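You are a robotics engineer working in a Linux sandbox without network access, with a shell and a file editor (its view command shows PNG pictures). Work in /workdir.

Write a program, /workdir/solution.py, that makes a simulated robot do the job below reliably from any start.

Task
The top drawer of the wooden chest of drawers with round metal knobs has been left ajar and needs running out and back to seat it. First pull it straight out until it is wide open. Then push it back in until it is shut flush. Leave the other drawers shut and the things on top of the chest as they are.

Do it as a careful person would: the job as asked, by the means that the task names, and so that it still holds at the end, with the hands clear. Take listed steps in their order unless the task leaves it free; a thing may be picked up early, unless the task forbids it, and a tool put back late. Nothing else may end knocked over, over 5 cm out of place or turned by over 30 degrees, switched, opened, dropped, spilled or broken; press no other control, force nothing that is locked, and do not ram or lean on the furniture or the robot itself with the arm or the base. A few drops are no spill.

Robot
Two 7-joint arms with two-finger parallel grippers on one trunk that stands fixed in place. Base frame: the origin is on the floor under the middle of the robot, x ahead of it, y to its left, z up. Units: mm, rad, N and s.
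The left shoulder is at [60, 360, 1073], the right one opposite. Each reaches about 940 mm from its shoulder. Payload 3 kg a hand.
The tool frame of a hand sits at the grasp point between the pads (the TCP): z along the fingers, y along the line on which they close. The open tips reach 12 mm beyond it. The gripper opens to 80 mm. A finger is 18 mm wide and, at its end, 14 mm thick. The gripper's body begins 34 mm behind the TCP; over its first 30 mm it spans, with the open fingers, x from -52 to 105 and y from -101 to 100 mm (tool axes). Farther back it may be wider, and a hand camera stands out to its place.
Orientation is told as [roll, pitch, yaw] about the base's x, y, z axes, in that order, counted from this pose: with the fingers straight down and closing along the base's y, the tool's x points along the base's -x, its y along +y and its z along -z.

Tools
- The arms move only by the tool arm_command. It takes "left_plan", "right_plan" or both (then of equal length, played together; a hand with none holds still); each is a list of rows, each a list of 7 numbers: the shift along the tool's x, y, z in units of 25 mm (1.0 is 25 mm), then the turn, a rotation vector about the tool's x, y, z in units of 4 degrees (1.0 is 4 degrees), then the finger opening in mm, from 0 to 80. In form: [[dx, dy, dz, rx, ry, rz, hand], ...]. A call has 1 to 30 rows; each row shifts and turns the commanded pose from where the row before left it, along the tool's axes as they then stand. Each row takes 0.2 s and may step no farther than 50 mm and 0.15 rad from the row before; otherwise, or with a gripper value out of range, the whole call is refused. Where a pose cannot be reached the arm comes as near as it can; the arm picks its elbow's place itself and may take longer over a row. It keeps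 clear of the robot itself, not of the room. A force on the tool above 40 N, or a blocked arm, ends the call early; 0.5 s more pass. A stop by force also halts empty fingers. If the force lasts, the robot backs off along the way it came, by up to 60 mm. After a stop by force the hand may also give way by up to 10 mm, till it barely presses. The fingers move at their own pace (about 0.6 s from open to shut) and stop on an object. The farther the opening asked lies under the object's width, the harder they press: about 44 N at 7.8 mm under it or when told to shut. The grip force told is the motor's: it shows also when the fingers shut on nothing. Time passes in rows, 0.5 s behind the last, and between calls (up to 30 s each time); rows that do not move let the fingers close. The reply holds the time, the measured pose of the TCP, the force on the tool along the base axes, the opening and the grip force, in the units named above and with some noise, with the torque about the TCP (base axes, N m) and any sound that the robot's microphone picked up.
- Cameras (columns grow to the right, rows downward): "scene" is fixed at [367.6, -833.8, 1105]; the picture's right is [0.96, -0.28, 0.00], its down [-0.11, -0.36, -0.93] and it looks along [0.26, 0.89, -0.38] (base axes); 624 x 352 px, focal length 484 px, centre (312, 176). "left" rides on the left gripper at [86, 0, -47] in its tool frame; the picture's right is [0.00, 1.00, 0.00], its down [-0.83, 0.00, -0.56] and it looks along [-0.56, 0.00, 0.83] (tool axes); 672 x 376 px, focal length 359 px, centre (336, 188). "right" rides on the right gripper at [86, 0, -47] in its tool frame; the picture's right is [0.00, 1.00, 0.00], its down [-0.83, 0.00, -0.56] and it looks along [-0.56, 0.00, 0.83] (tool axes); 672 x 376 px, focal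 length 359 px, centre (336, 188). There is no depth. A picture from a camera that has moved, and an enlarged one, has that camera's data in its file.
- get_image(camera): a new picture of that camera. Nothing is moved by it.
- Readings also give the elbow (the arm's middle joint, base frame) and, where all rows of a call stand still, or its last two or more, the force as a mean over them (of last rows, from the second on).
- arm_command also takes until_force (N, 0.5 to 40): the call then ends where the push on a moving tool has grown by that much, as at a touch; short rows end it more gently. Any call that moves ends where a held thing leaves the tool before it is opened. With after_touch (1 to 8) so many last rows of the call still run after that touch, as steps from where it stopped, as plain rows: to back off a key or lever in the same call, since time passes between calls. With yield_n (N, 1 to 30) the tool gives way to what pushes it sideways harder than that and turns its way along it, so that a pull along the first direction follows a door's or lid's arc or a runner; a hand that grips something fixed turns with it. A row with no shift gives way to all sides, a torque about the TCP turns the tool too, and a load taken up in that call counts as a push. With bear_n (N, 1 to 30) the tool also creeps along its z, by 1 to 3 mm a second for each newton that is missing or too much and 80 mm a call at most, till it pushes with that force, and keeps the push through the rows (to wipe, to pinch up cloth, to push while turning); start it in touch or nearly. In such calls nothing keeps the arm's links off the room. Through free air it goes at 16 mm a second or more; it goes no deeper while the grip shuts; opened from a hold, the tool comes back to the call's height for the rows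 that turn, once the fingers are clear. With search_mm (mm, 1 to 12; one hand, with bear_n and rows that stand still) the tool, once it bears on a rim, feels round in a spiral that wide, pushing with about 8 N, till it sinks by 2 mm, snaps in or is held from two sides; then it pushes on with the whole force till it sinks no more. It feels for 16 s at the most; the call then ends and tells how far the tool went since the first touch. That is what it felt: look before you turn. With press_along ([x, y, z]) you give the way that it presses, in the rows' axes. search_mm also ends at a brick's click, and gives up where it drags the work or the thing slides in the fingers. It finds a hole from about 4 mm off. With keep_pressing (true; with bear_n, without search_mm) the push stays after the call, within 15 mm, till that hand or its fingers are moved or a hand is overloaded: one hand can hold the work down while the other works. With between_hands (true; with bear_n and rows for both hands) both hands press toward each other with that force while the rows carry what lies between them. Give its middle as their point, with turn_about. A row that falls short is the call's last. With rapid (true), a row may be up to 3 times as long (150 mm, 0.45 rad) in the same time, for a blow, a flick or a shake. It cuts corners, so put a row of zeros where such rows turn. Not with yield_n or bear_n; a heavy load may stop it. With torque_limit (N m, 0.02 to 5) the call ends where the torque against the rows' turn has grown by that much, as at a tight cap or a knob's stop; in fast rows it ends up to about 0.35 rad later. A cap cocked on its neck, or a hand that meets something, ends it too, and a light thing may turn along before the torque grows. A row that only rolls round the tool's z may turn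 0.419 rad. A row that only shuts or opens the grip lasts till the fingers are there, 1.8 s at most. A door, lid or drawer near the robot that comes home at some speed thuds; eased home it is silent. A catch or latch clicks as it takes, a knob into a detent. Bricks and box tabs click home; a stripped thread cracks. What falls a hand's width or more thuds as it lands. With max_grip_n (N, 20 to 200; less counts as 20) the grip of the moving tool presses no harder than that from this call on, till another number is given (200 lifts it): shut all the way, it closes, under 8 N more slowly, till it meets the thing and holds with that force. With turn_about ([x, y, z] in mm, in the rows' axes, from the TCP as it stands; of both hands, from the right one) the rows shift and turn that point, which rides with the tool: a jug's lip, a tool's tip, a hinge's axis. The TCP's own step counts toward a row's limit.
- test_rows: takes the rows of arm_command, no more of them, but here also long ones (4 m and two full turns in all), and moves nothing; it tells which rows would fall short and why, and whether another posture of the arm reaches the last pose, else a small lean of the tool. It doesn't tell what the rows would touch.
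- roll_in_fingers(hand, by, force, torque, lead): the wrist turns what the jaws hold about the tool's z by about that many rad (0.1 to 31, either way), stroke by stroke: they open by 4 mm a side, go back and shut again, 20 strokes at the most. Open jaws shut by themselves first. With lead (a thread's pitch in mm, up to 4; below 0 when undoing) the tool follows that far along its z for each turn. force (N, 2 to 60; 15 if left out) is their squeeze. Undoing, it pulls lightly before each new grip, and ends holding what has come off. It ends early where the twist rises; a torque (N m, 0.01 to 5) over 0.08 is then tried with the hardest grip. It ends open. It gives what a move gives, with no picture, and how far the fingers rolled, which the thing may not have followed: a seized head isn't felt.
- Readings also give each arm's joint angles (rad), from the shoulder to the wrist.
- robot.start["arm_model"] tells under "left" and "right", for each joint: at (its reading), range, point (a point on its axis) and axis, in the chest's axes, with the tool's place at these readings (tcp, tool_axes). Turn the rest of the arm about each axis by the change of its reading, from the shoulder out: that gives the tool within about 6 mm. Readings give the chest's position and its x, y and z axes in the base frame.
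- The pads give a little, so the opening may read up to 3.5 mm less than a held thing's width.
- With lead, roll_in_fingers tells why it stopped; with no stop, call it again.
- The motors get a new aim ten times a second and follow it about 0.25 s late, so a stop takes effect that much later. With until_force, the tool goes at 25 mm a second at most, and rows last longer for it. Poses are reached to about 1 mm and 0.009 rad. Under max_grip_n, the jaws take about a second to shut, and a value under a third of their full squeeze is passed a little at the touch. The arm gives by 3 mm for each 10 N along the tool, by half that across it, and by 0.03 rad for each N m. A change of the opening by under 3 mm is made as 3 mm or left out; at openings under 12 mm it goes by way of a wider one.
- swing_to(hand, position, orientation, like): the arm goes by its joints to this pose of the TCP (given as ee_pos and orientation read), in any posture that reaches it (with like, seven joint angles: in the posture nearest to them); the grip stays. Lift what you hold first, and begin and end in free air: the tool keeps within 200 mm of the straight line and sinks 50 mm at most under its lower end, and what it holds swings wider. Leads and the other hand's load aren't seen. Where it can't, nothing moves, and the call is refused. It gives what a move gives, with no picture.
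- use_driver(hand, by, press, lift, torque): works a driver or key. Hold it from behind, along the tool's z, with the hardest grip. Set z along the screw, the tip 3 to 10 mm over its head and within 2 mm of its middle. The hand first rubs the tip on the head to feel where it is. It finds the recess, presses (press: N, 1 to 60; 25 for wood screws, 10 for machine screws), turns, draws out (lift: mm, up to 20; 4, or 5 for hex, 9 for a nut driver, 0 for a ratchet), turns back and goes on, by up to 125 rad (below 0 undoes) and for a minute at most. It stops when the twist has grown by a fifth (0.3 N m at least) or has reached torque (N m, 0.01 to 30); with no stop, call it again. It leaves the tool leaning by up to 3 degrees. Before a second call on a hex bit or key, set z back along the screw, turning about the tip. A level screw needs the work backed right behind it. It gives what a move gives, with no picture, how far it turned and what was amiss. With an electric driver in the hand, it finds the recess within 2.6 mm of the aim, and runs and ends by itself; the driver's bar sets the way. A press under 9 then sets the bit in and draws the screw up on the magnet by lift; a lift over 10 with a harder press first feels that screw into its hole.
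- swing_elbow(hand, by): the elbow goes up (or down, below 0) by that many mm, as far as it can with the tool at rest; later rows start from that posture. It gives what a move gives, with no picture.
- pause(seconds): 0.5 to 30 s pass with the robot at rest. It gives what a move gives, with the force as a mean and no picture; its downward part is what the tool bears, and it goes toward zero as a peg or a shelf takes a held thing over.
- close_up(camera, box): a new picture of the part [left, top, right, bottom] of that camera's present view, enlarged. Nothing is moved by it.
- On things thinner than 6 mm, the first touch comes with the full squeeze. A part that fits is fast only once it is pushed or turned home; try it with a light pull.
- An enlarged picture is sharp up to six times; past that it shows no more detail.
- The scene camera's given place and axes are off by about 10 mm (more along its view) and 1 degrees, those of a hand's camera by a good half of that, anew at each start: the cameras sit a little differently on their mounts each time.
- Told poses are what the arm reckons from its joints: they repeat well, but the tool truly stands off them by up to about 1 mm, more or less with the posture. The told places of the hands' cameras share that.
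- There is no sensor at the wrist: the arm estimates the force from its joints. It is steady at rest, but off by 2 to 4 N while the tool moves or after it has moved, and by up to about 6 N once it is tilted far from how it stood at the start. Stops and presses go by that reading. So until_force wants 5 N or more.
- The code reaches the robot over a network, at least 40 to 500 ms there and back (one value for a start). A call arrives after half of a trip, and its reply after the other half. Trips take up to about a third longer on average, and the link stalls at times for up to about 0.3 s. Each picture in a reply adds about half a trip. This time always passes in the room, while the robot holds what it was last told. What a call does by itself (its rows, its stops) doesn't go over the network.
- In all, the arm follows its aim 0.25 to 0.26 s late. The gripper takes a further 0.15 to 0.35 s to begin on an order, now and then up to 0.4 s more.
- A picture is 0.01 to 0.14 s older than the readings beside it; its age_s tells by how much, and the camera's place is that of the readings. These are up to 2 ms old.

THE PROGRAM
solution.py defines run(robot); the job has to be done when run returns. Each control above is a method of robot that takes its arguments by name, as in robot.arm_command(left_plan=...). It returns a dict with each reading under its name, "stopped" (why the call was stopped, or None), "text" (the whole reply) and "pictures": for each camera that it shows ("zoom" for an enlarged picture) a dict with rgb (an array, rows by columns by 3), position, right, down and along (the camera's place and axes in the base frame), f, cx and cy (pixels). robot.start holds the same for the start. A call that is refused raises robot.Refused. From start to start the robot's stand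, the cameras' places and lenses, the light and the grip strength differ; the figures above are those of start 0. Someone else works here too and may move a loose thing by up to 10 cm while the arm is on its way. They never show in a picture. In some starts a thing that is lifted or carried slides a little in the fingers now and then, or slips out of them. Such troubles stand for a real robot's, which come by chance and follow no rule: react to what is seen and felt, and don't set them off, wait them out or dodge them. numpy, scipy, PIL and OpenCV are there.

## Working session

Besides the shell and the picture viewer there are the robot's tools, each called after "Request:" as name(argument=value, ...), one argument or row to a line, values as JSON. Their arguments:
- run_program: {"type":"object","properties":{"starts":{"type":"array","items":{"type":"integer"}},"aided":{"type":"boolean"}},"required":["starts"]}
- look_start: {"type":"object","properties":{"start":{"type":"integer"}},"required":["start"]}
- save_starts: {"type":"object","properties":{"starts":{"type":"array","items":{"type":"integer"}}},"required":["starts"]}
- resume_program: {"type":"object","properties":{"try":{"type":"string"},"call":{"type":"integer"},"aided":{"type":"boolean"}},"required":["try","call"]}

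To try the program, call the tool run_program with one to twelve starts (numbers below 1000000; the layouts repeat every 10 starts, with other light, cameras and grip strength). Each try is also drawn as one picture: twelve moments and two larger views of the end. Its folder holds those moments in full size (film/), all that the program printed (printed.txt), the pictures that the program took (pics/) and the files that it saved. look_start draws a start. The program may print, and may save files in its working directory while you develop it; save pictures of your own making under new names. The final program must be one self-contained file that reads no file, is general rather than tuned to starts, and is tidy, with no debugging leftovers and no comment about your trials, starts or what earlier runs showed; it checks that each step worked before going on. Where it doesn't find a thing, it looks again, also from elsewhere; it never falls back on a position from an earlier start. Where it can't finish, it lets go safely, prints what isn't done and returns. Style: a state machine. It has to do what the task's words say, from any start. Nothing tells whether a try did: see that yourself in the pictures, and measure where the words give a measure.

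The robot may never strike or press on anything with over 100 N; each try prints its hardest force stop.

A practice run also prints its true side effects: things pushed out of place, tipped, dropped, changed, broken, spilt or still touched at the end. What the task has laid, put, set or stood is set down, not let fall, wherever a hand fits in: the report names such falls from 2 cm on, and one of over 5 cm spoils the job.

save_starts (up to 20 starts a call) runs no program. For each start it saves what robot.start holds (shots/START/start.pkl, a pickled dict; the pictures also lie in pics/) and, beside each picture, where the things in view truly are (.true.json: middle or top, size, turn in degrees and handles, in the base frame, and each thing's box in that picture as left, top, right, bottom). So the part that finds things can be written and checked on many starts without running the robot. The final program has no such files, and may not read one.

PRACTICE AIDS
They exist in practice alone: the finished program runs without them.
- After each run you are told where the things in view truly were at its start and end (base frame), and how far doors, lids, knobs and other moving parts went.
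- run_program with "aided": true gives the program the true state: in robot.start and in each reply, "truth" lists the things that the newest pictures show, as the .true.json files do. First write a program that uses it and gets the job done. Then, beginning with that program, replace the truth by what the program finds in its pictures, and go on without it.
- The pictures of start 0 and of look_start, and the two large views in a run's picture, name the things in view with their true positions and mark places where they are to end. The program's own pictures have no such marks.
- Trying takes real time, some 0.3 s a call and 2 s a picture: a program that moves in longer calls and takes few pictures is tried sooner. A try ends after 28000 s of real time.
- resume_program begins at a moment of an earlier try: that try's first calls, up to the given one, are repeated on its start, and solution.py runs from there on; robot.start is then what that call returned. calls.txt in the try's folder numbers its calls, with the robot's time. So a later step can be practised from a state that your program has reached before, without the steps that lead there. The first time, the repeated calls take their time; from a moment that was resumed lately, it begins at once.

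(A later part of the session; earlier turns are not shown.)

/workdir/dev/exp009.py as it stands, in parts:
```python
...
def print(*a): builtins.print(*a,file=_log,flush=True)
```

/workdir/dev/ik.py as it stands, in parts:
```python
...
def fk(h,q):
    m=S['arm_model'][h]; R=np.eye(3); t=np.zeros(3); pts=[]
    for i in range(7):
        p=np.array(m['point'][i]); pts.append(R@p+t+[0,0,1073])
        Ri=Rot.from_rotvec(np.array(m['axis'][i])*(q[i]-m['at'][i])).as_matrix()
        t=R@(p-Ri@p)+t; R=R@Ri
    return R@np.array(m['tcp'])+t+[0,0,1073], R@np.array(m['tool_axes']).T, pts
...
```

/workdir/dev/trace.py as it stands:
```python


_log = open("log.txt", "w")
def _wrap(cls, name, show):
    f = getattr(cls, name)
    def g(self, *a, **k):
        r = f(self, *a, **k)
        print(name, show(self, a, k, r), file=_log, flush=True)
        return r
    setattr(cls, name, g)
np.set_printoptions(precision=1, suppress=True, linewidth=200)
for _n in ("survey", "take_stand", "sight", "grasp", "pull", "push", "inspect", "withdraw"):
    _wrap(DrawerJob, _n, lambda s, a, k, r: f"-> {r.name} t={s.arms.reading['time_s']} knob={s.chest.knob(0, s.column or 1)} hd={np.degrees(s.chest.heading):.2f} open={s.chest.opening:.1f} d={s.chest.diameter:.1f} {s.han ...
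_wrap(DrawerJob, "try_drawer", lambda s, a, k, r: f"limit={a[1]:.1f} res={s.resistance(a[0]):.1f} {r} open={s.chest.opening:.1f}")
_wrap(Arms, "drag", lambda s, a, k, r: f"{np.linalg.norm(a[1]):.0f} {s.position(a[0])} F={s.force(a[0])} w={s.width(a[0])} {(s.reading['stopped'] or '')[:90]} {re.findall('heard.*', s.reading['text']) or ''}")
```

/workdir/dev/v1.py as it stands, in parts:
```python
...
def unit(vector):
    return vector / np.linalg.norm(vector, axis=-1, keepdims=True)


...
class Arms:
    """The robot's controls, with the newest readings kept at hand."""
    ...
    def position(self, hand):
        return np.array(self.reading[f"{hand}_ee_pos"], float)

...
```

```bash
cd /workdir; cut -c1-175 runs/010_start41/log.txt; for s in 42 44; do echo == $s; grep -v "^drag 2 " runs/010_start$s/log.txt | cut -c1-150; done
```

```text
survey -> TAKE_STAND t=6.7 knob=[643.9  57.5 694.8] hd=-0.03 open=49.4 d=30.7 None None rest=[0. 0. 0.] grip=None q=None
take_stand -> SIGHT t=16.0 knob=[643.9  57.5 694.8] hd=-0.03 open=49.4 d=30.7 left 1 rest=[0. 0. 0.] grip=0.0 q=[1.993, 1.229, -0.937, 2.372, 0.084, 0.096, 1.098]
sight -> GRASP t=26.5 knob=[645.2  53.5 698.4] hd=0.07 open=49.4 d=30.7 left 1 rest=[0. 0. 0.] grip=0.0 q=[1.656, 1.37, -0.925, 2.025, 0.047, 0.098, 1.019]
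grasp -> PULL t=32.1 knob=[645.2  53.5 698.4] hd=0.07 open=49.4 d=30.7 left 1 rest=[-2.5  1.4  1.2] grip=40.0 q=[1.477, 1.422, -0.916, 1.831, 0.026, 0.124, 0.965]
drag 2 [647.9  53.5 698.2] F=[4.1 2.1 1.3] w=34.2  
drag 2 [647.9  53.5 698.2] F=[6.8 1.  1.3] w=34.2  
drag 2 [646.7  53.5 698.1] F=[11.4 -3.5  1.4] w=34.2  
drag 2 [644.6  53.4 698.1] F=[11.9 -0.6  0.6] w=34.2  
drag 2 [642.5  53.7 698.2] F=[11.9 -1.8 -0.1] w=34.2  
drag 2 [640.6  53.4 698.3] F=[10.3 -2.   1.3] w=34.2  
try_drawer limit=36.0 res=12.8 None open=56.8
drag 50 [627.9  53.4 698.1] F=[-6.6  0.8  3.4] w=34.2 stopped in row 6 (left hand): the force on the tool changed by as much as was asked; the c 
drag 2 [627.9  53.4 698.1] F=[-0.5  0.   2.5] w=34.2  
drag 2 [627.9  53.4 698.1] F=[ 5.7 -0.7  2.4] w=34.2  
drag 2 [627.8  53.4 698.1] F=[ 8.4 -1.6  2.4] w=34.2  
drag 2 [627.1  53.4 698.2] F=[13.  -3.1  2.9] w=34.2  
drag 2 [624.9  53.4 698.5] F=[11.2 -0.4  1.4] w=34.2  
drag 2 [622.9  53.3 698.3] F=[11.9 -1.1  0.5] w=34.2  
drag 2 [621.   53.5 698.2] F=[10.8 -1.3  1.1] w=34.2  
drag 2 [618.8  53.4 698.4] F=[12.  -3.1  0.2] w=34.2  
try_drawer limit=20.8 res=14.5 None open=78.6
drag 50 [567.8  53.3 698.6] F=[12.6 -1.5  0.5] w=34.2  
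drag 50 [517.2  53.1 698.9] F=[11.5 -1.6  0.6] w=34.1  
drag 50 [482.   52.9 698.8] F=[-9.6  1.5  2.4] w=34.1 stopped in row 15 (left hand): the force on the tool changed by as much as was asked; the  
drag 2 [482.   53.  698.8] F=[-3.7  0.   2.1] w=34.2  
drag 2 [482.1  53.  698.8] F=[ 1.9 -0.9  2.3] w=34.1  
drag 2 [482.   52.9 698.8] F=[ 7.7 -1.7  2.5] w=34.1  
drag 2 [481.5  52.9 698.8] F=[13.  -1.3  2.3] w=34.2  
drag 2 [479.5  52.8 699. ] F=[12.4 -2.9  1.3] w=34.1  
drag 2 [477.5  53.  698.8] F=[12.4 -1.2  1. ] w=34.1  
drag 2 [475.9  53.  699. ] F=[13.2 -1.1  0.9] w=34.2  
drag 2 [473.9  52.9 698.9] F=[13.5 -2.9 -0.2] w=34.1  
try_drawer limit=22.0 res=16.0 None open=223.5
drag 50 [422.9  52.8 698.9] F=[13.2 -2.6  0.2] w=34.1  
drag 50 [395.5  52.9 699. ] F=[-7.2  2.1  0.7] w=34.2 stopped in row 12 (left hand): the force on the tool changed by as much as was asked; the  
drag 2 [395.5  52.9 699. ] F=[-0.5  0.9  0.2] w=34.1  
drag 2 [395.5  52.9 699. ] F=[ 5.8 -0.8 -0.3] w=34.1  
drag 2 [395.4  52.9 699. ] F=[11.5 -1.1  0.1] w=34.1  
drag 2 [395.   52.9 699. ] F=[14.  -2.6 -0.7] w=34.1  
drag 2 [392.9  52.9 699. ] F=[14.3 -1.8  0.3] w=34.1  
drag 2 [390.4  52.6 699. ] F=[13.6 -3.6  0.1] w=34.1  
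drag 2 [388.9  52.7 698.9] F=[12.4 -2.9 -1.5] w=34.1  
drag 2 [387.1  52.7 698.8] F=[14.1 -2.  -0.2] w=34.1  
try_drawer limit=23.7 res=16.6 None open=310.3
drag 50 [352.3  52.7 699. ] F=[-1.   0.6 -0.3] w=34.2 stopped in row 16 (left hand): the force on the tool changed by as much as was asked; the  
drag 2 [352.3  52.7 699. ] F=[ 4.1 -1.1  0.7] w=34.1  
drag 2 [352.3  52.7 699. ] F=[ 9.7 -1.6  1. ] w=34.1  
drag 2 [352.2  52.7 699. ] F=[15.8 -3.7  0.9] w=34.1  
drag 2 [352.2  52.7 699. ] F=[21.8 -6.8  0.5] w=34.1  
drag 2 [352.2  52.7 699. ] F=[27.8 -7.4  0.2] w=34.1  
try_drawer limit=24.6 res=30.3 Ending.END_STOP open=345.1
pull -> PUSH t=93.8 knob=[349.5  53.1 698.4] hd=0.07 open=345.1 d=30.7 left 1 rest=[-2.5  1.4  1.2] grip=39.8 q=[2.236, 1.204, -0.841, 2.466, 0.049, 0.199, 1.346]
drag 2 [352.2  52.7 699. ] F=[21.6 -4.9  0.9] w=34.1  
drag 2 [352.2  52.7 699. ] F=[15.6 -4.2  1.1] w=34.1  
drag 2 [352.2  52.7 699. ] F=[ 9.5 -1.3  1.3] w=34.1  
drag 2 [352.2  52.7 699. ] F=[ 3.5 -0.8  1.5] w=34.1  
drag 2 [352.2  52.7 699. ] F=[-2.3  2.2  2. ] w=34.2  
drag 2 [352.2  52.7 699. ] F=[-8.3  2.4  1.6] w=34.1  
drag 2 [352.2  52.7 699. ] F=[-11.3   3.2   1.7] w=34.1  
drag 2 [352.5  52.7 699. ] F=[-17.    2.8   1.3] w=34.2  
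drag 2 [354.7  52.6 698.9] F=[-17.1   4.7   1. ] w=34.1  
drag 2 [356.1  52.7 698.9] F=[-17.2   6.3   1.6] w=34.2  
drag 2 [358.8  52.7 698.8] F=[-19.3   5.4   2.1] w=34.1  
drag 2 [360.5  52.5 699. ] F=[-17.9   4.6   0.6] w=34.1  
try_drawer limit=36.0 res=15.4 None open=336.8
drag 50 [411.4  52.9 698.6] F=[-17.2   4.1   1.8] w=34.1  
drag 50 [462.2  52.9 699. ] F=[-18.    2.1   2.9] w=34.1  
drag 50 [513.7  53.1 698.7] F=[-17.3   1.3   1.1] w=34.1  
drag 50 [564.6  53.1 698.8] F=[-18.1   3.6   4.8] w=34.1  
drag 50 [615.4  53.4 698.6] F=[-18.    5.5   6.3] w=34.1  
drag 50 [664.9  53.1 698.6] F=[-0.9  0.7  1.2] w=34.2 stopped in row 20 (left hand): the force on the tool changed by as much as was asked; the  
drag 2 [664.8  53.1 698.6] F=[-4.8  4.1  0.5] w=34.1  
drag 2 [664.8  53.1 698.6] F=[-10.    5.5  -1.4] w=34.1  
drag 2 [664.9  53.1 698.6] F=[-15.5   7.8   0.6] w=34.1  
drag 2 [665.8  53.4 698.5] F=[-17.9   7.1   0.4] w=34.1  
drag 2 [668.2  53.4 698.5] F=[-19.    6.4   0.6] w=34.1  
drag 2 [669.3  53.2 698.4] F=[-18.1   5.1   0.3] w=34.1  
drag 2 [671.7  53.3 698.4] F=[-19.6   8.2   0.8] w=34.2  
drag 2 [674.1  53.3 698.4] F=[-17.3   6.1   0.1] w=34.2  
try_drawer limit=23.5 res=14.8 None open=23.2
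drag 50 [697.4  53.3 698.6] F=[-4.2  2.5  0.6] w=34.2 stopped in row 11 (left hand): the force on the tool changed by as much as was asked; the  ['heard: click']
push -> INSPECT t=145.6 knob=[694.7  53.5 698.4] hd=0.07 open=-0.1 d=30.7 left 1 rest=[-2.5  1.4  1.2] grip=40.0 q=[1.33, 1.442, -0.909, 1.655, -0.068, 0.178, 0.986]
inspect -> WITHDRAW t=149.8 knob=[696.2  53.5 698.4] hd=0.07 open=-1.6 d=30.7 left 1 rest=[-2.5  1.4  1.2] grip=0.1 q=[1.515, 1.234, -0.965, 1.827, -0.087, 0.265, 0.946]
withdraw -> DONE t=153.3 knob=[696.2  53.5 698.4] hd=0.07 open=-1.6 d=30.7 left 1 rest=[-2.5  1.4  1.2] grip=0.0 q=[1.19, 0.429, -0.607, 2.014, 0.155, 0.562, 0.531]
== 42
survey -> TAKE_STAND t=5.1 knob=[ 694.2 -100.3  700. ] hd=-0.18 open=50.1 d=30.5 None None rest=[0. 0. 0.] grip=None q=None
take_stand -> SIGHT t=13.9 knob=[ 694.2 -100.3  700. ] hd=-0.18 open=50.1 d=30.5 right 1 rest=[0. 0. 0.] grip=0.1 q=[1.845, 1.257, -0.948, 2.365, 0.07
sight -> GRASP t=24.7 knob=[693.3 -97.4 697.9] hd=-0.12 open=49.5 d=30.5 right 1 rest=[0. 0. 0.] grip=0.1 q=[1.51, 1.396, -0.925, 1.983, 0.052, 0.01, 
grasp -> PULL t=30.6 knob=[693.3 -97.4 697.9] hd=-0.12 open=49.5 d=30.5 right 1 rest=[ 0.3 -0.9  0.8] grip=29.5 q=[1.33, 1.447, -0.916, 1.759, 0.03, 0
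try_drawer limit=36.0 res=16.0 None open=57.2
drag 50 [637.9 -96.5 698. ] F=[16.5  4.9  2.1] w=34.2  
drag 50 [586.2 -96.6 698. ] F=[17.6  5.  -0.8] w=34.2  
drag 50 [535.3 -96.4 698.2] F=[16.   3.5  0.3] w=34.2  
drag 50 [484.9 -96.6 698.2] F=[17.8  5.9 -0.1] w=34.2  
drag 50 [434.2 -96.4 698.2] F=[16.5  2.7 -0.5] w=34.2  
drag 50 [420.  -96.4 698.4] F=[-4.7 -0.3  1.5] w=34.2 stopped in row 7 (right hand): the arm was blocked (hand on something outside); the comman 
try_drawer limit=24.2 res=16.9 None open=333.0
drag 50 [406.8 -96.3 698.4] F=[-5.   0.9  1.1] w=34.2 stopped in row 4 (right hand): the arm was blocked (hand on something outside); the comman 
try_drawer limit=24.9 res=16.5 None open=346.6
drag 50 [394.1 -96.3 698.3] F=[-4.8 -2.9  0.6] w=34.2 stopped in row 4 (right hand): the force on the tool changed by as much as was asked; the  
try_drawer limit=24.5 res=20.8 Ending.END_STOP open=351.7
pull -> PUSH t=86.3 knob=[391.1 -96.8 697.9] hd=-0.12 open=351.7 d=30.5 right 1 rest=[ 0.3 -0.9  0.8] grip=30.1 q=[2.147, 1.251, -0.834, 2.525, 0.089,
try_drawer limit=36.0 res=16.9 None open=342.8
drag 50 [446.4 -96.4 698.2] F=[-16.1  -3.7   2.8] w=34.0  
drag 50 [497.7 -96.3 698.5] F=[-16.3  -1.9   4. ] w=34.0  
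drag 50 [548.4 -96.2 698.4] F=[-17.3  -3.7   3.8] w=34.0  
drag 50 [599.  -96.5 698.4] F=[-16.7  -3.8   4.5] w=34.0  
drag 50 [649.8 -96.2 698.4] F=[-17.2  -0.6   3.8] w=34.0  
drag 50 [700.8 -96.2 698. ] F=[-15.6  -4.4   6.3] w=34.0  
drag 50 [731.8 -96.5 698.1] F=[2.1 0.7 1.5] w=34.0 stopped in row 13 (right hand): the force on the tool changed by as much as was asked; the ['heard:
push -> INSPECT t=127.7 knob=[736.  -97.5 697.9] hd=-0.12 open=6.8 d=30.5 right 1 rest=[ 0.3 -0.9  0.8] grip=29.4 q=[1.213, 1.449, -0.906, 1.62, -0.12
inspect -> WITHDRAW t=130.7 knob=[743.2 -97.5 697.9] hd=-0.12 open=-0.5 d=30.5 right 1 rest=[ 0.3 -0.9  0.8] grip=0.1 q=[1.391, 1.241, -0.955, 1.805, 
withdraw -> DONE t=134.1 knob=[743.2 -97.5 697.9] hd=-0.12 open=-0.5 d=30.5 right 1 rest=[ 0.3 -0.9  0.8] grip=0.0 q=[0.962, 0.447, -0.478, 1.951, 0.1
== 44
survey -> TAKE_STAND t=6.4 knob=[591.6 463.  700. ] hd=45.00 open=50.1 d=31.3 None None rest=[0. 0. 0.] grip=None q=None
take_stand -> SIGHT t=16.2 knob=[591.6 463.  700. ] hd=45.00 open=50.1 d=31.3 left 1 rest=[0. 0. 0.] grip=0.0 q=[1.593, 1.121, -0.913, 2.574, 0.143, 0
sight -> GRASP t=28.0 knob=[594.8 457.3 698.1] hd=45.03 open=49.8 d=31.3 left 1 rest=[0. 0. 0.] grip=0.0 q=[1.23, 1.286, -0.888, 2.321, 0.113, 0.131, 
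grasp -> PULL t=34.2 knob=[594.8 457.3 698.1] hd=45.03 open=49.8 d=31.3 left 1 rest=[-2.6 -3.   2.8] grip=37.0 q=[1.058, 1.347, -0.897, 2.197, 0.089, 
try_drawer limit=36.0 res=20.5 None open=57.8
drag 50 [555.6 417.2 698.2] F=[14.6  5.5  1.7] w=34.2  
drag 50 [519.9 381.4 698.6] F=[14.9  9.3  2.7] w=34.2  
drag 50 [483.2 344.9 698.6] F=[14.4  6.3  4.9] w=34.2  
drag 50 [479.5 341.1 698.5] F=[-4.4 -5.8  3.1] w=34.2 stopped in row 3 (left hand): the force on the tool changed by as much as was asked; the c 
try_drawer limit=26.6 res=19.2 None open=224.9
drag 50 [465.6 327.1 698.6] F=[-2.7 -5.4  0.7] w=34.2 stopped in row 6 (left hand): the force on the tool changed by as much as was asked; the c 
try_drawer limit=27.2 res=20.2 None open=244.0
drag 50 [425.8 287.6 698.6] F=[-2.5 -5.2  1.2] w=34.2 stopped in row 20 (left hand): the force on the tool changed by as much as was asked; the  
try_drawer limit=28.2 res=19.4 None open=299.4
drag 50 [388.8 250.3 698.9] F=[ 2.2 -2.8  1. ] w=34.2 stopped in row 20 (left hand): the force on the tool changed by as much as was asked; the  
try_drawer limit=27.4 res=31.6 Ending.END_STOP open=344.9
pull -> PUSH t=103.3 knob=[386.3 248.6 698.1] hd=45.03 open=344.9 d=31.3 left 1 rest=[-2.6 -3.   2.8] grip=37.1 q=[1.824, 1.114, -0.787, 2.541, 0.241,
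try_drawer limit=36.0 res=16.7 None open=336.0
drag 50 [431.2 293.1 698.4] F=[-16.4 -12.8   1.8] w=34.2  
drag 50 [467.1 328.6 698.4] F=[-16.6 -13.7   2.4] w=34.2  
drag 50 [503.9 365.6 698.7] F=[-15.7 -13.7   2.4] w=34.2  
drag 50 [539.6 401.2 698.6] F=[-15.9 -12.8   1.8] w=34.0  
drag 50 [575.2 437.1 698.5] F=[-14.7 -11.4   2.2] w=34.0  
drag 50 [611.5 473.2 698.4] F=[-15.5 -12.4   1.2] w=34.0  
drag 50 [632.1 494.  698.5] F=[-1.  -2.5  3.6] w=34.0 stopped in row 14 (left hand): the force on the tool changed by as much as was asked; the  ['hea
push -> INSPECT t=150.2 knob=[629.8 492.3 698.1] hd=45.03 open=0.4 d=31.3 left 1 rest=[-2.6 -3.   2.8] grip=36.5 q=[0.935, 1.382, -0.911, 2.075, 0.096
inspect -> WITHDRAW t=153.2 knob=[631.5 494.1 698.1] hd=45.03 open=-2.1 d=31.3 left 1 rest=[-2.6 -3.   2.8] grip=0.0 q=[1.141, 1.196, -1.019, 2.192, 0
withdraw -> DONE t=157.1 knob=[631.5 494.1 698.1] hd=45.03 open=-2.1 d=31.3 left 1 rest=[-2.6 -3.   2.8] grip=0.0 q=[1.168, 0.262, -1.175, 2.389, 0.11
```

View /workdir/runs/010_start44/film.png

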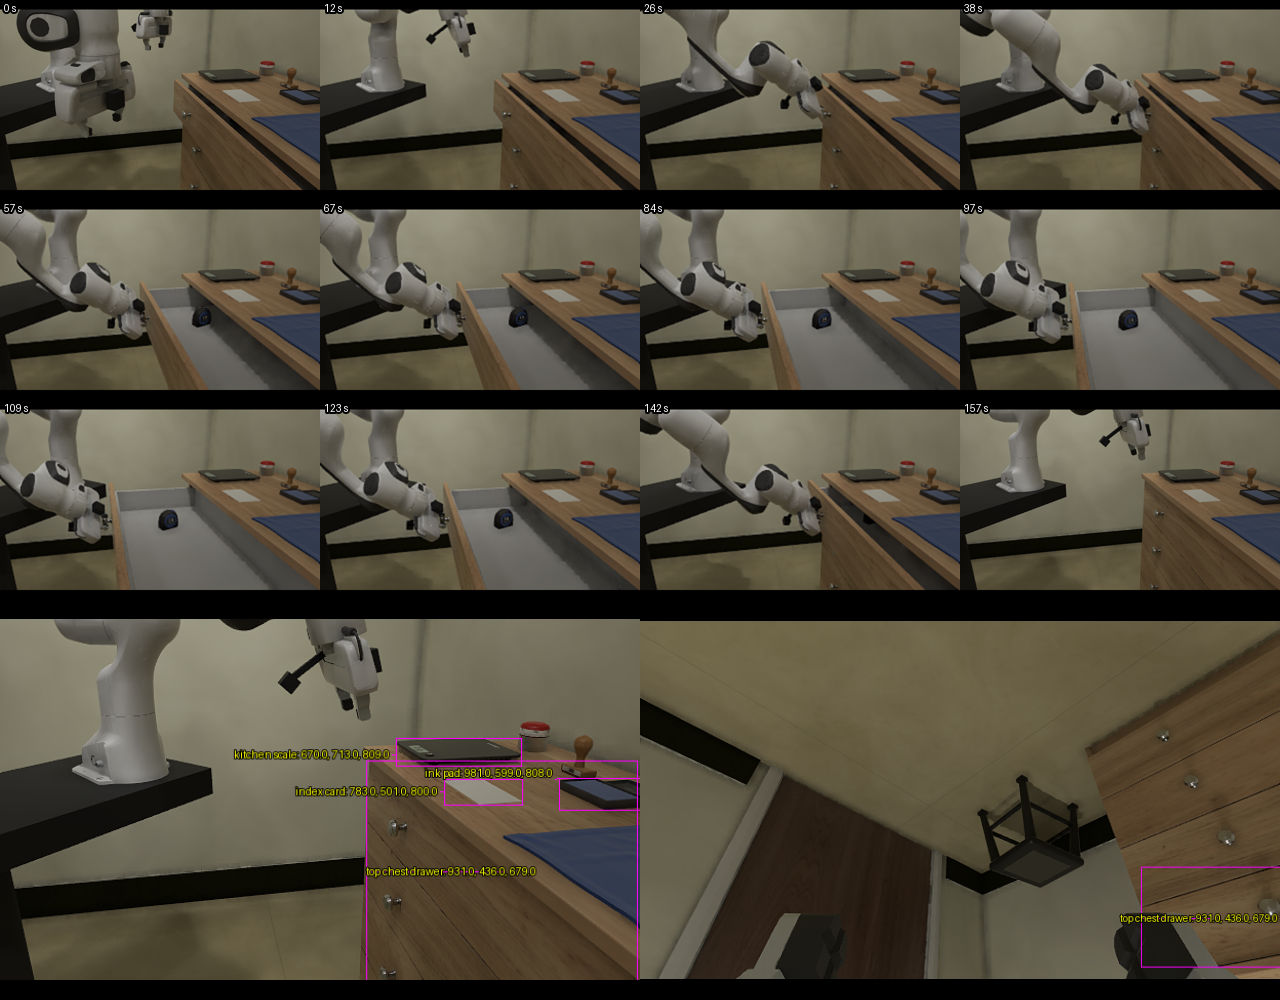

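```bash
cd /workdir; cat >> dev/trace.py <<'EOF'
def _now(s):
    for t in s.reading.get("truth") or []:
        if t["name"] == "top chest drawer":
            return t["now"], np.array(t["handles"]), np.array(t["axis"])
def _slip(s, a, k, r):
    n = _now(s)
    if n is None: return ""
    d = s.position(a[0]) - n[1]
    return f"      TRUE {n[0]} rel {d[np.linalg.norm(d, axis=1).argmin()] @ unit(n[2]):.1f}"
if False: pass
_f = Arms.drag
def _g(self, *a, **k):
    r = _f(self, *a, **k)
    t = _slip(self, a, k, r)
    if t: print(t, file=_log, flush=True)
    return r
Arms.drag = _g
EOF
cat dev/v1.py dev/trace.py > solution.py
```

```text
(no output)
```

Request:
run_program(
  starts=[42],
  aided=true,
)

```text
start 42: the program ran to its end; ended at 127 s after 80 calls; force stops 0; side effects: none; picture: runs/011_start42/film.png
truly, at the start (base frame, mm): top chest drawer middle [867.0, -350.0, 679.0], slid to 50.0 (shut 0.0, open 343.0); kitchen scale middle [928.0, 30.0, 809.0], turned -90.0 degrees; index card middle [858.0, -200.0, 800.0], turned -90.0 degrees; microfibre cloth middle [915.0, -517.0, 803.0], its own corners [[782.0, -390.0, 803.0], [787.0, -640.0, 803.0], [1039.0, -638.0, 803.0], [1035.0, -389.0, 804.0]], 100% lying open; tape measure middle [927.0, -100.0, 686.0], turned 20.0 degrees
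truly, at the end (base frame, mm): top chest drawer middle [917.0, -350.0, 679.0], slid to 0.0 (shut 0.0, open 343.0); kitchen scale tare button middle [842.0, -25.0, 819.0], slid to -0.0 (shut 0.0, open 2.0); index card middle [858.0, -200.0, 800.0], turned -90.0 degrees; kitchen scale middle [928.0, 30.0, 809.0], turned -90.0 degrees; tape measure middle [977.0, -100.0, 686.0], turned 20.0 degrees
truly, parts that move: top chest drawer slides from 0 (shut) to 343 (open) mm: 50 at the start, 0 to 327.8 on the way, 0 at the end; kitchen scale tare button slides from 0 (shut) to 2 (open) mm: -0 at the start, -0 to -0 on the way, -0 at the end; second chest drawer slides from 0 (shut) to 343 (open) mm: 0 at the start, 0 to 0 on the way, 0 at the end
Not done: the top drawer was not pulled wide open.
It is shut, -0.4 mm from the plane of the other drawers as measured.
Trouble: the arm could not follow the drawer beyond 335 mm.
```

```bash
cd /workdir; sed -n '/^grasp/,/^pull/p' runs/010_start42/log.txt | cut -c1-100 | tail -32; echo; sed -n '/^grasp/,/^pull/p' runs/011_start42/log.txt | cut -c1-110 | awk '/TRUE/{print p $0; p=""; next} {if(p)print p; p=$0} END{print p}'
```

```text
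drag 50 [535.3 -96.4 698.2] F=[16.   3.5  0.3] w=34.2  
drag 50 [484.9 -96.6 698.2] F=[17.8  5.9 -0.1] w=34.2  
drag 50 [434.2 -96.4 698.2] F=[16.5  2.7 -0.5] w=34.2  
drag 50 [420.  -96.4 698.4] F=[-4.7 -0.3  1.5] w=34.2 stopped in row 7 (right hand): the arm was blo
drag 2 [420.  -96.4 698.4] F=[2.6 1.8 1.4] w=34.2  
drag 2 [419.9 -96.3 698.4] F=[8.  3.2 1.5] w=34.2  
drag 2 [419.7 -96.3 698.4] F=[11.1  4.6  1.6] w=34.2  
drag 2 [418.8 -96.4 698.6] F=[15.2  3.9  1.1] w=34.2  
drag 2 [416.6 -96.4 698.4] F=[17.5  4.5  1.1] w=34.2  
drag 2 [414.7 -96.3 698.4] F=[17.   3.8  1.4] w=34.2  
drag 2 [412.8 -96.3 698.7] F=[17.2  4.4  1.5] w=34.2  
try_drawer limit=24.2 res=16.9 None open=333.0
drag 50 [406.8 -96.3 698.4] F=[-5.   0.9  1.1] w=34.2 stopped in row 4 (right hand): the arm was blo
drag 2 [406.8 -96.3 698.4] F=[2.6 1.5 1. ] w=34.2  
drag 2 [406.7 -96.2 698.5] F=[9.4 2.6 1. ] w=34.2  
drag 2 [406.7 -96.2 698.5] F=[15.9  3.5  1. ] w=34.2  
drag 2 [405.5 -96.1 698.8] F=[17.   4.7  1. ] w=34.2  
drag 2 [403.4 -96.1 698.6] F=[16.7  4.3  1.3] w=34.2  
drag 2 [401.3 -96.1 698.7] F=[16.5  4.1  0.5] w=34.2  
drag 2 [399.2 -96.4 698.7] F=[16.8  4.3  0.9] w=34.2  
try_drawer limit=24.9 res=16.5 None open=346.6
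drag 50 [394.1 -96.3 698.3] F=[-4.8 -2.9  0.6] w=34.2 stopped in row 4 (right hand): the force on th
drag 2 [394.1 -96.3 698.3] F=[-0.7 -1.4  0.7] w=34.2  
drag 2 [394.1 -96.3 698.3] F=[ 6.  -0.9  0.5] w=34.2  
drag 2 [394.1 -96.3 698.3] F=[12.6  2.   0.3] w=34.2  
drag 2 [394.1 -96.3 698.3] F=[18.6  2.6  0.5] w=34.2  
drag 2 [392.5 -96.4 698.2] F=[21.1  2.4  0.6] w=34.2  
drag 2 [390.9 -96.4 698.1] F=[21.5  2.5  0.9] w=34.2  
drag 2 [388.7 -96.3 698.3] F=[21.4  4.7  1. ] w=34.2  
drag 2 [386.9 -96.3 698.3] F=[21.1  4.   1.1] w=34.2  
try_drawer limit=24.5 res=20.8 Ending.END_STOP open=351.7
pull -> PUSH t=86.3 knob=[391.1 -96.8 697.9] hd=-0.12 open=351.7 d=30.5 right 1 rest=[ 0.3 -0.9  0.8

grasp -> PULL t=30.3 knob=[692.6 -97.7 698.5] hd=0.00 open=49.5 d=30.0 right 1 rest=[ 0.4 -0.9  0.7] grip=30.0
drag 2 [695.3 -96.5 698.3] F=[6.6 4.6 1.4] w=34.2        TRUE 50.0 rel 0.7
drag 2 [695.1 -96.5 698.3] F=[13.9  4.9  1.3] w=34.2        TRUE 50.0 rel 0.9
drag 2 [694.1 -96.5 698.2] F=[17.2  6.5  1.5] w=34.2        TRUE 50.7 rel 0.9
drag 2 [692.8 -96.6 698.1] F=[17.9  5.5  1. ] w=34.2        TRUE 52.1 rel 1.2
drag 2 [690.7 -96.3 698.2] F=[16.5  4.   1.3] w=34.2        TRUE 54.0 rel 1.3
drag 2 [689.  -96.6 698.3] F=[17.1  4.9  0.5] w=34.2        TRUE 55.7 rel 1.0
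drag 2 [686.8 -96.5 698.4] F=[17.9  5.2  0.9] w=34.2        TRUE 57.4 rel 2.2
try_drawer limit=36.0 res=17.5 None open=58.0
drag 50 [635.5 -96.4 698.4] F=[16.4  6.1  1.6] w=34.2        TRUE 107.3 rel 3.5
drag 50 [586.8 -96.2 698.4] F=[17.6  3.3  0.9] w=34.2        TRUE 155.1 rel 4.2
drag 50 [535.7 -96.  698.6] F=[17.   2.4  0.8] w=34.2        TRUE 204.9 rel 5.3
drag 50 [484.9 -96.1 698.8] F=[16.8  5.1  1.1] w=34.2        TRUE 254.6 rel 6.1
drag 50 [434.1 -95.9 698.9] F=[18.6  4.5  0. ] w=34.2        TRUE 304.4 rel 7.9
drag 50 [410.2 -95.6 699.6] F=[-7.   2.3 -1.5] w=34.2 stopped in row 11 (right hand): the arm was blocked (for      TRUE 327.8 rel 7.8
drag 2 [410.3 -95.6 699.6] F=[-8.1  4.5 -2.2] w=34.0 stopped in row 2 (right hand): the arm was blocked (forea      TRUE 327.8 rel 7.7
drag 2 [410.3 -95.6 699.6] F=[-3.1  4.1  1. ] w=34.0 stopped in row 2 (right hand): the arm was blocked (forea      TRUE 327.8 rel 7.7
drag 2 [410.3 -95.6 699.6] F=[-2.6  2.4  1.2] w=34.0 stopped in row 2 (right hand): the arm was blocked (forea      TRUE 327.7 rel 7.7
drag 2 [410.3 -95.6 699.6] F=[-2.1  2.   1.1] w=34.0 stopped in row 2 (right hand): the arm was blocked (forea      TRUE 327.7 rel 7.7
drag 2 [410.3 -95.6 699.6] F=[-1.9  1.6  1.1] w=34.0 stopped in row 2 (right hand): the arm was blocked (forea      TRUE 327.7 rel 7.7
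drag 2 [410.3 -95.6 699.6] F=[-0.6  1.8  1.4] w=34.0 stopped in row 2 (right hand): the arm was blocked (forea      TRUE 327.7 rel 7.7
drag 2 [410.4 -95.6 699.6] F=[0.1 1.2 1.3] w=34.0 stopped in row 2 (right hand): the arm was blocked (forearm       TRUE 327.7 rel 7.6
drag 2 [410.4 -95.6 699.6] F=[-1.1  1.5  1.2] w=34.0 stopped in row 2 (right hand): the arm was blocked (forea      TRUE 327.7 rel 7.6
drag 2 [410.4 -95.6 699.6] F=[-1.   0.5  0.9] w=34.0 stopped in row 2 (right hand): the arm was blocked (forea      TRUE 327.7 rel 7.6
drag 2 [410.4 -95.6 699.6] F=[0.4 1.1 1. ] w=34.0 stopped in row 2 (right hand): the arm was blocked (forearm       TRUE 327.7 rel 7.6
drag 2 [410.4 -95.6 699.6] F=[-1.   1.5  1.2] w=34.0 stopped in row 2 (right hand): the arm was blocked (forea      TRUE 327.6 rel 7.6
drag 2 [410.4 -95.6 699.6] F=[-1.1  1.2  1. ] w=34.0 stopped in row 2 (right hand): the arm was blocked (forea      TRUE 327.6 rel 7.6
drag 2 [410.4 -95.6 699.6] F=[1.  1.2 1.1] w=34.0 stopped in row 2 (right hand): the arm was blocked (forearm       TRUE 327.6 rel 7.6
drag 2 [410.5 -95.6 699.6] F=[-1.8  1.5  1.1] w=34.0 stopped in row 2 (right hand): the arm was blocked (forea      TRUE 327.6 rel 7.5
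drag 2 [410.5 -95.6 699.7] F=[-0.5  1.5  1. ] w=34.0 stopped in row 2 (right hand): the arm was blocked (forea      TRUE 327.6 rel 7.5
drag 2 [410.5 -95.6 699.7] F=[0.6 0.9 1.1] w=34.0 stopped in row 2 (right hand): the arm was blocked (forearm       TRUE 327.6 rel 7.5
drag 2 [410.5 -95.6 699.7] F=[0.9 0.8 1. ] w=34.0 stopped in row 2 (right hand): the arm was blocked (forearm       TRUE 327.5 rel 7.5
drag 2 [410.5 -95.6 699.7] F=[-2.   1.3  1.1] w=34.0 stopped in row 2 (right hand): the arm was blocked (forea      TRUE 327.5 rel 7.5
drag 2 [410.5 -95.6 699.7] F=[0.2 1.4 1.2] w=34.0 stopped in row 2 (right hand): the arm was blocked (forearm       TRUE 327.5 rel 7.5
drag 2 [410.5 -95.6 699.7] F=[-2.9  1.9  1.1] w=34.0 stopped in row 2 (right hand): the arm was blocked (forea      TRUE 327.5 rel 7.5
try_drawer limit=26.2 res=-3.3 Ending.OUT_OF_REACH open=334.6
pull -> PUSH t=84.7 knob=[407.5 -97.7 698.5] hd=0.00 open=334.6 d=30.0 right 1 rest=[ 0.4 -0.9  0.7] grip=29.9
```

```bash
cd /workdir; grep -h -o "stopped in row [0-9]* ([a-z]* hand): the arm was blocked.*" runs/01[01]_*/log.txt | sed 's/row [0-9]*//' | sort | uniq -c; grep -n -i "block" runs/011_start42/calls.txt | head -3 | cut -c1-400;  grep -n -i "block" runs/010_start42/calls.txt | head -3 | cut -c1-400; grep "^pull\|^grasp" runs/011_start42/log.txt; grep -l -i "blocked" runs/*/calls.txt runs/*/log.txt runs/*/printed.txt
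```

```text
      1 stopped in  (right hand): the arm was blocked (forearm on the robot's body); the com 
     20 stopped in  (right hand): the arm was blocked (forearm on the robot's body); the comm 
      2 stopped in  (right hand): the arm was blocked (hand on something outside); the comman 
grasp -> PULL t=30.3 knob=[692.6 -97.7 698.5] hd=0.00 open=49.5 d=30.0 right 1 rest=[ 0.4 -0.9  0.7] grip=30.0 q=[1.335, 1.45, -0.92, 1.765, 0.023, 0.058, 0.908]
pull -> PUSH t=84.7 knob=[407.5 -97.7 698.5] hd=0.00 open=334.6 d=30.0 right 1 rest=[ 0.4 -0.9  0.7] grip=29.9 q=[2.098, 1.288, -0.833, 2.485, 0.218, 0.024, 1.133]
runs/010_start42/log.txt
runs/011_start42/log.txt
runs/004_start1/printed.txt
runs/006_start0/printed.txt
runs/006_start7/printed.txt
```

View /workdir/runs/011_start42/film.png

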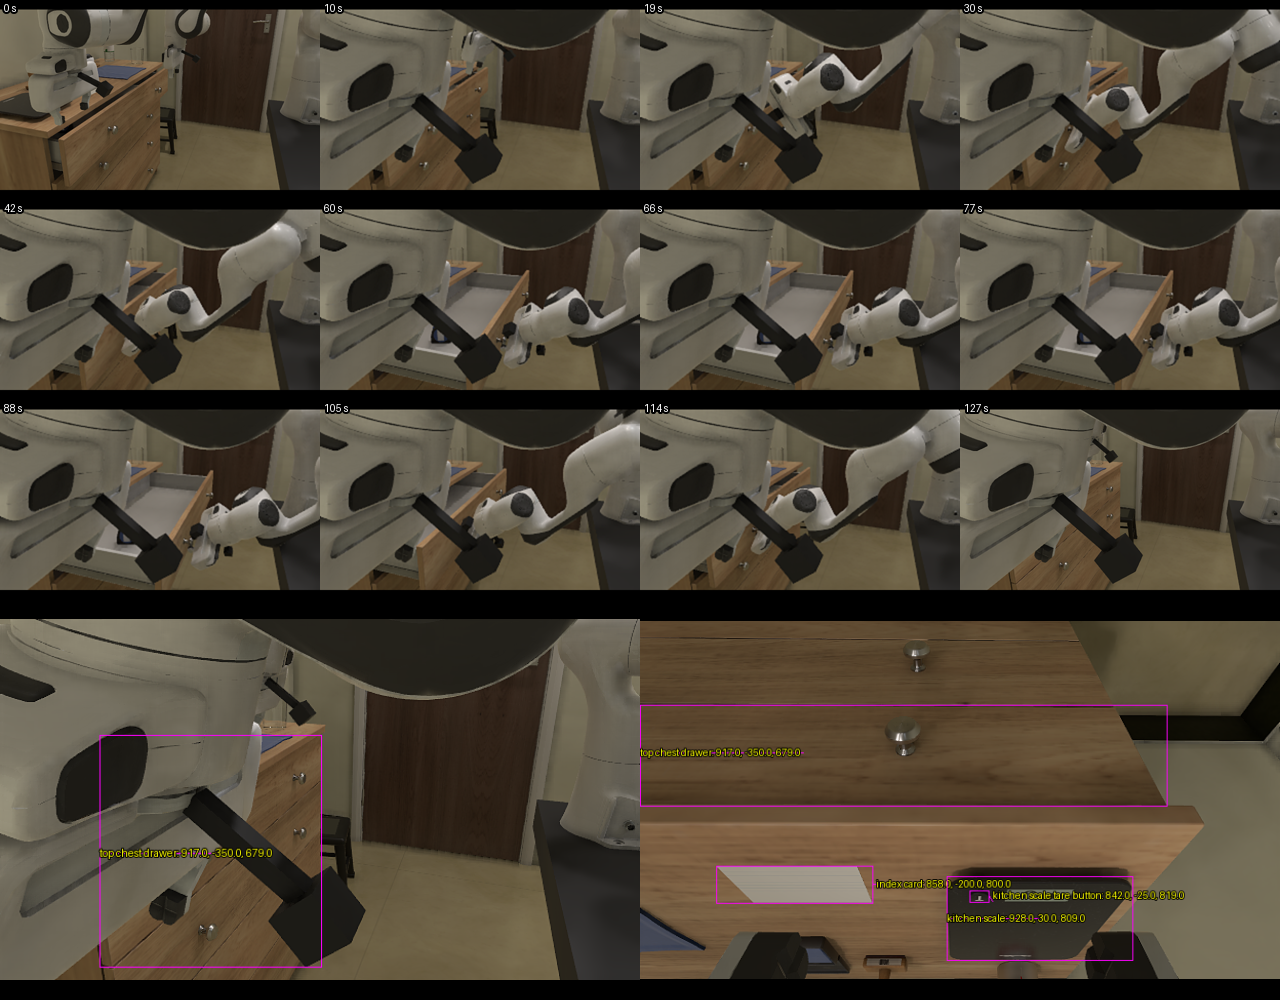

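```bash
cd /workdir; cat > dev/t_geo.py <<'EOF'
import sys; sys.path.insert(0,'dev')
from ik import *
np.set_printoptions(precision=0, suppress=True, linewidth=200)
for n,h,q in (('C blocked','right',[2.098,1.288,-.833,2.485,.218,.024,1.133]),('C ok','right',[2.147,1.251,-.834,2.525,.089,0.02,1.3]),('C25','right',[2.09,1.25,-.86,2.5,0,.02,1.32]),('B','left',[2.236,1.204,-.841,2.466,.049,.199,1.346]),('D','left',[1.824,1.114,-.787,2.541,.241,.42,1.42])):
    p,R,pts=fk(h,np.array(q)); print(n,'tcp',p,'elbow',pts[3],'wrist',pts[4],'j7',pts[6])
EOF
python3 dev/t_geo.py; grep -h "^pull" runs/010_*/log.txt | cut -c1-220; ls runs/011_start42/film; python3 -c "
from PIL import Image
import glob
f=sorted(glob.glob('runs/011_start42/film/*.png')); g=sorted(glob.glob('runs/010_start44/film/*.png')); k=sorted(glob.glob('runs/010_start41/film/*.png'));a=sorted(glob.glob('runs/010_start40/film/*.png'))
ims=[Image.open(x).convert('RGB') for x in (f[7],g[7],k[7],a[6])]
M=Image.new('RGB',(ims[0].width*2,ims[0].height*2))
for i,im in enumerate(ims): M.paste(im,(im.width*(i%2),im.height*(i//2)))
M=M.point(lambda v:int(255*(v/255)**.6)); M.save('/tmp/m.png'); print(M.size)"
```

```text
C blocked tcp [411. -95. 700.] elbow [ -48.  -54. 1108.] wrist [ 238. -104.  843.] j7 [340. -60. 761.]
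C ok tcp [386. -90. 698.] elbow [ -62.  -61. 1120.] wrist [ 222. -104.  852.] j7 [315. -57. 760.]
C25 tcp [405. -92. 701.] elbow [ -43.  -54. 1122.] wrist [ 243. -103.  857.] j7 [334. -58. 763.]
B tcp [351.  52. 699.] elbow [ -86.   74. 1135.] wrist [191.  59. 857.] j7 [280.  16. 760.]
D tcp [390. 248. 699.] elbow [  39.   46. 1160.] wrist [273. 144. 860.] j7 [364. 173. 760.]
pull -> PUSH t=73.6 knob=[398.7 -46.1 699.3] hd=0.03 open=345.8 d=29.9 right 1 rest=[1.2 0.5 0.2] grip=39.2 q=[2.122, 1.264, -0.862, 2.389, 0.113, 0.15, 1.225]
pull -> PUSH t=93.8 knob=[349.5  53.1 698.4] hd=0.07 open=345.1 d=30.7 left 1 rest=[-2.5  1.4  1.2] grip=39.8 q=[2.236, 1.204, -0.841, 2.466, 0.049, 0.199, 1.346]
pull -> PUSH t=86.3 knob=[391.1 -96.8 697.9] hd=-0.12 open=351.7 d=30.5 right 1 rest=[ 0.3 -0.9  0.8] grip=30.1 q=[2.147, 1.251, -0.834, 2.525, 0.089, 0.044, 1.283]
pull -> PUSH t=103.3 knob=[386.3 248.6 698.1] hd=45.03 open=344.9 d=31.3 left 1 rest=[-2.6 -3.   2.8] grip=37.1 q=[1.824, 1.114, -0.787, 2.541, 0.241, 0.433, 1.422]
00_0s.png
01_10s.png
02_19s.png
03_30s.png
04_42s.png
05_60s.png
06_66s.png
07_77s.png
08_88s.png
09_105s.png
10_114s.png
11_127s.png
(1280, 800)
```

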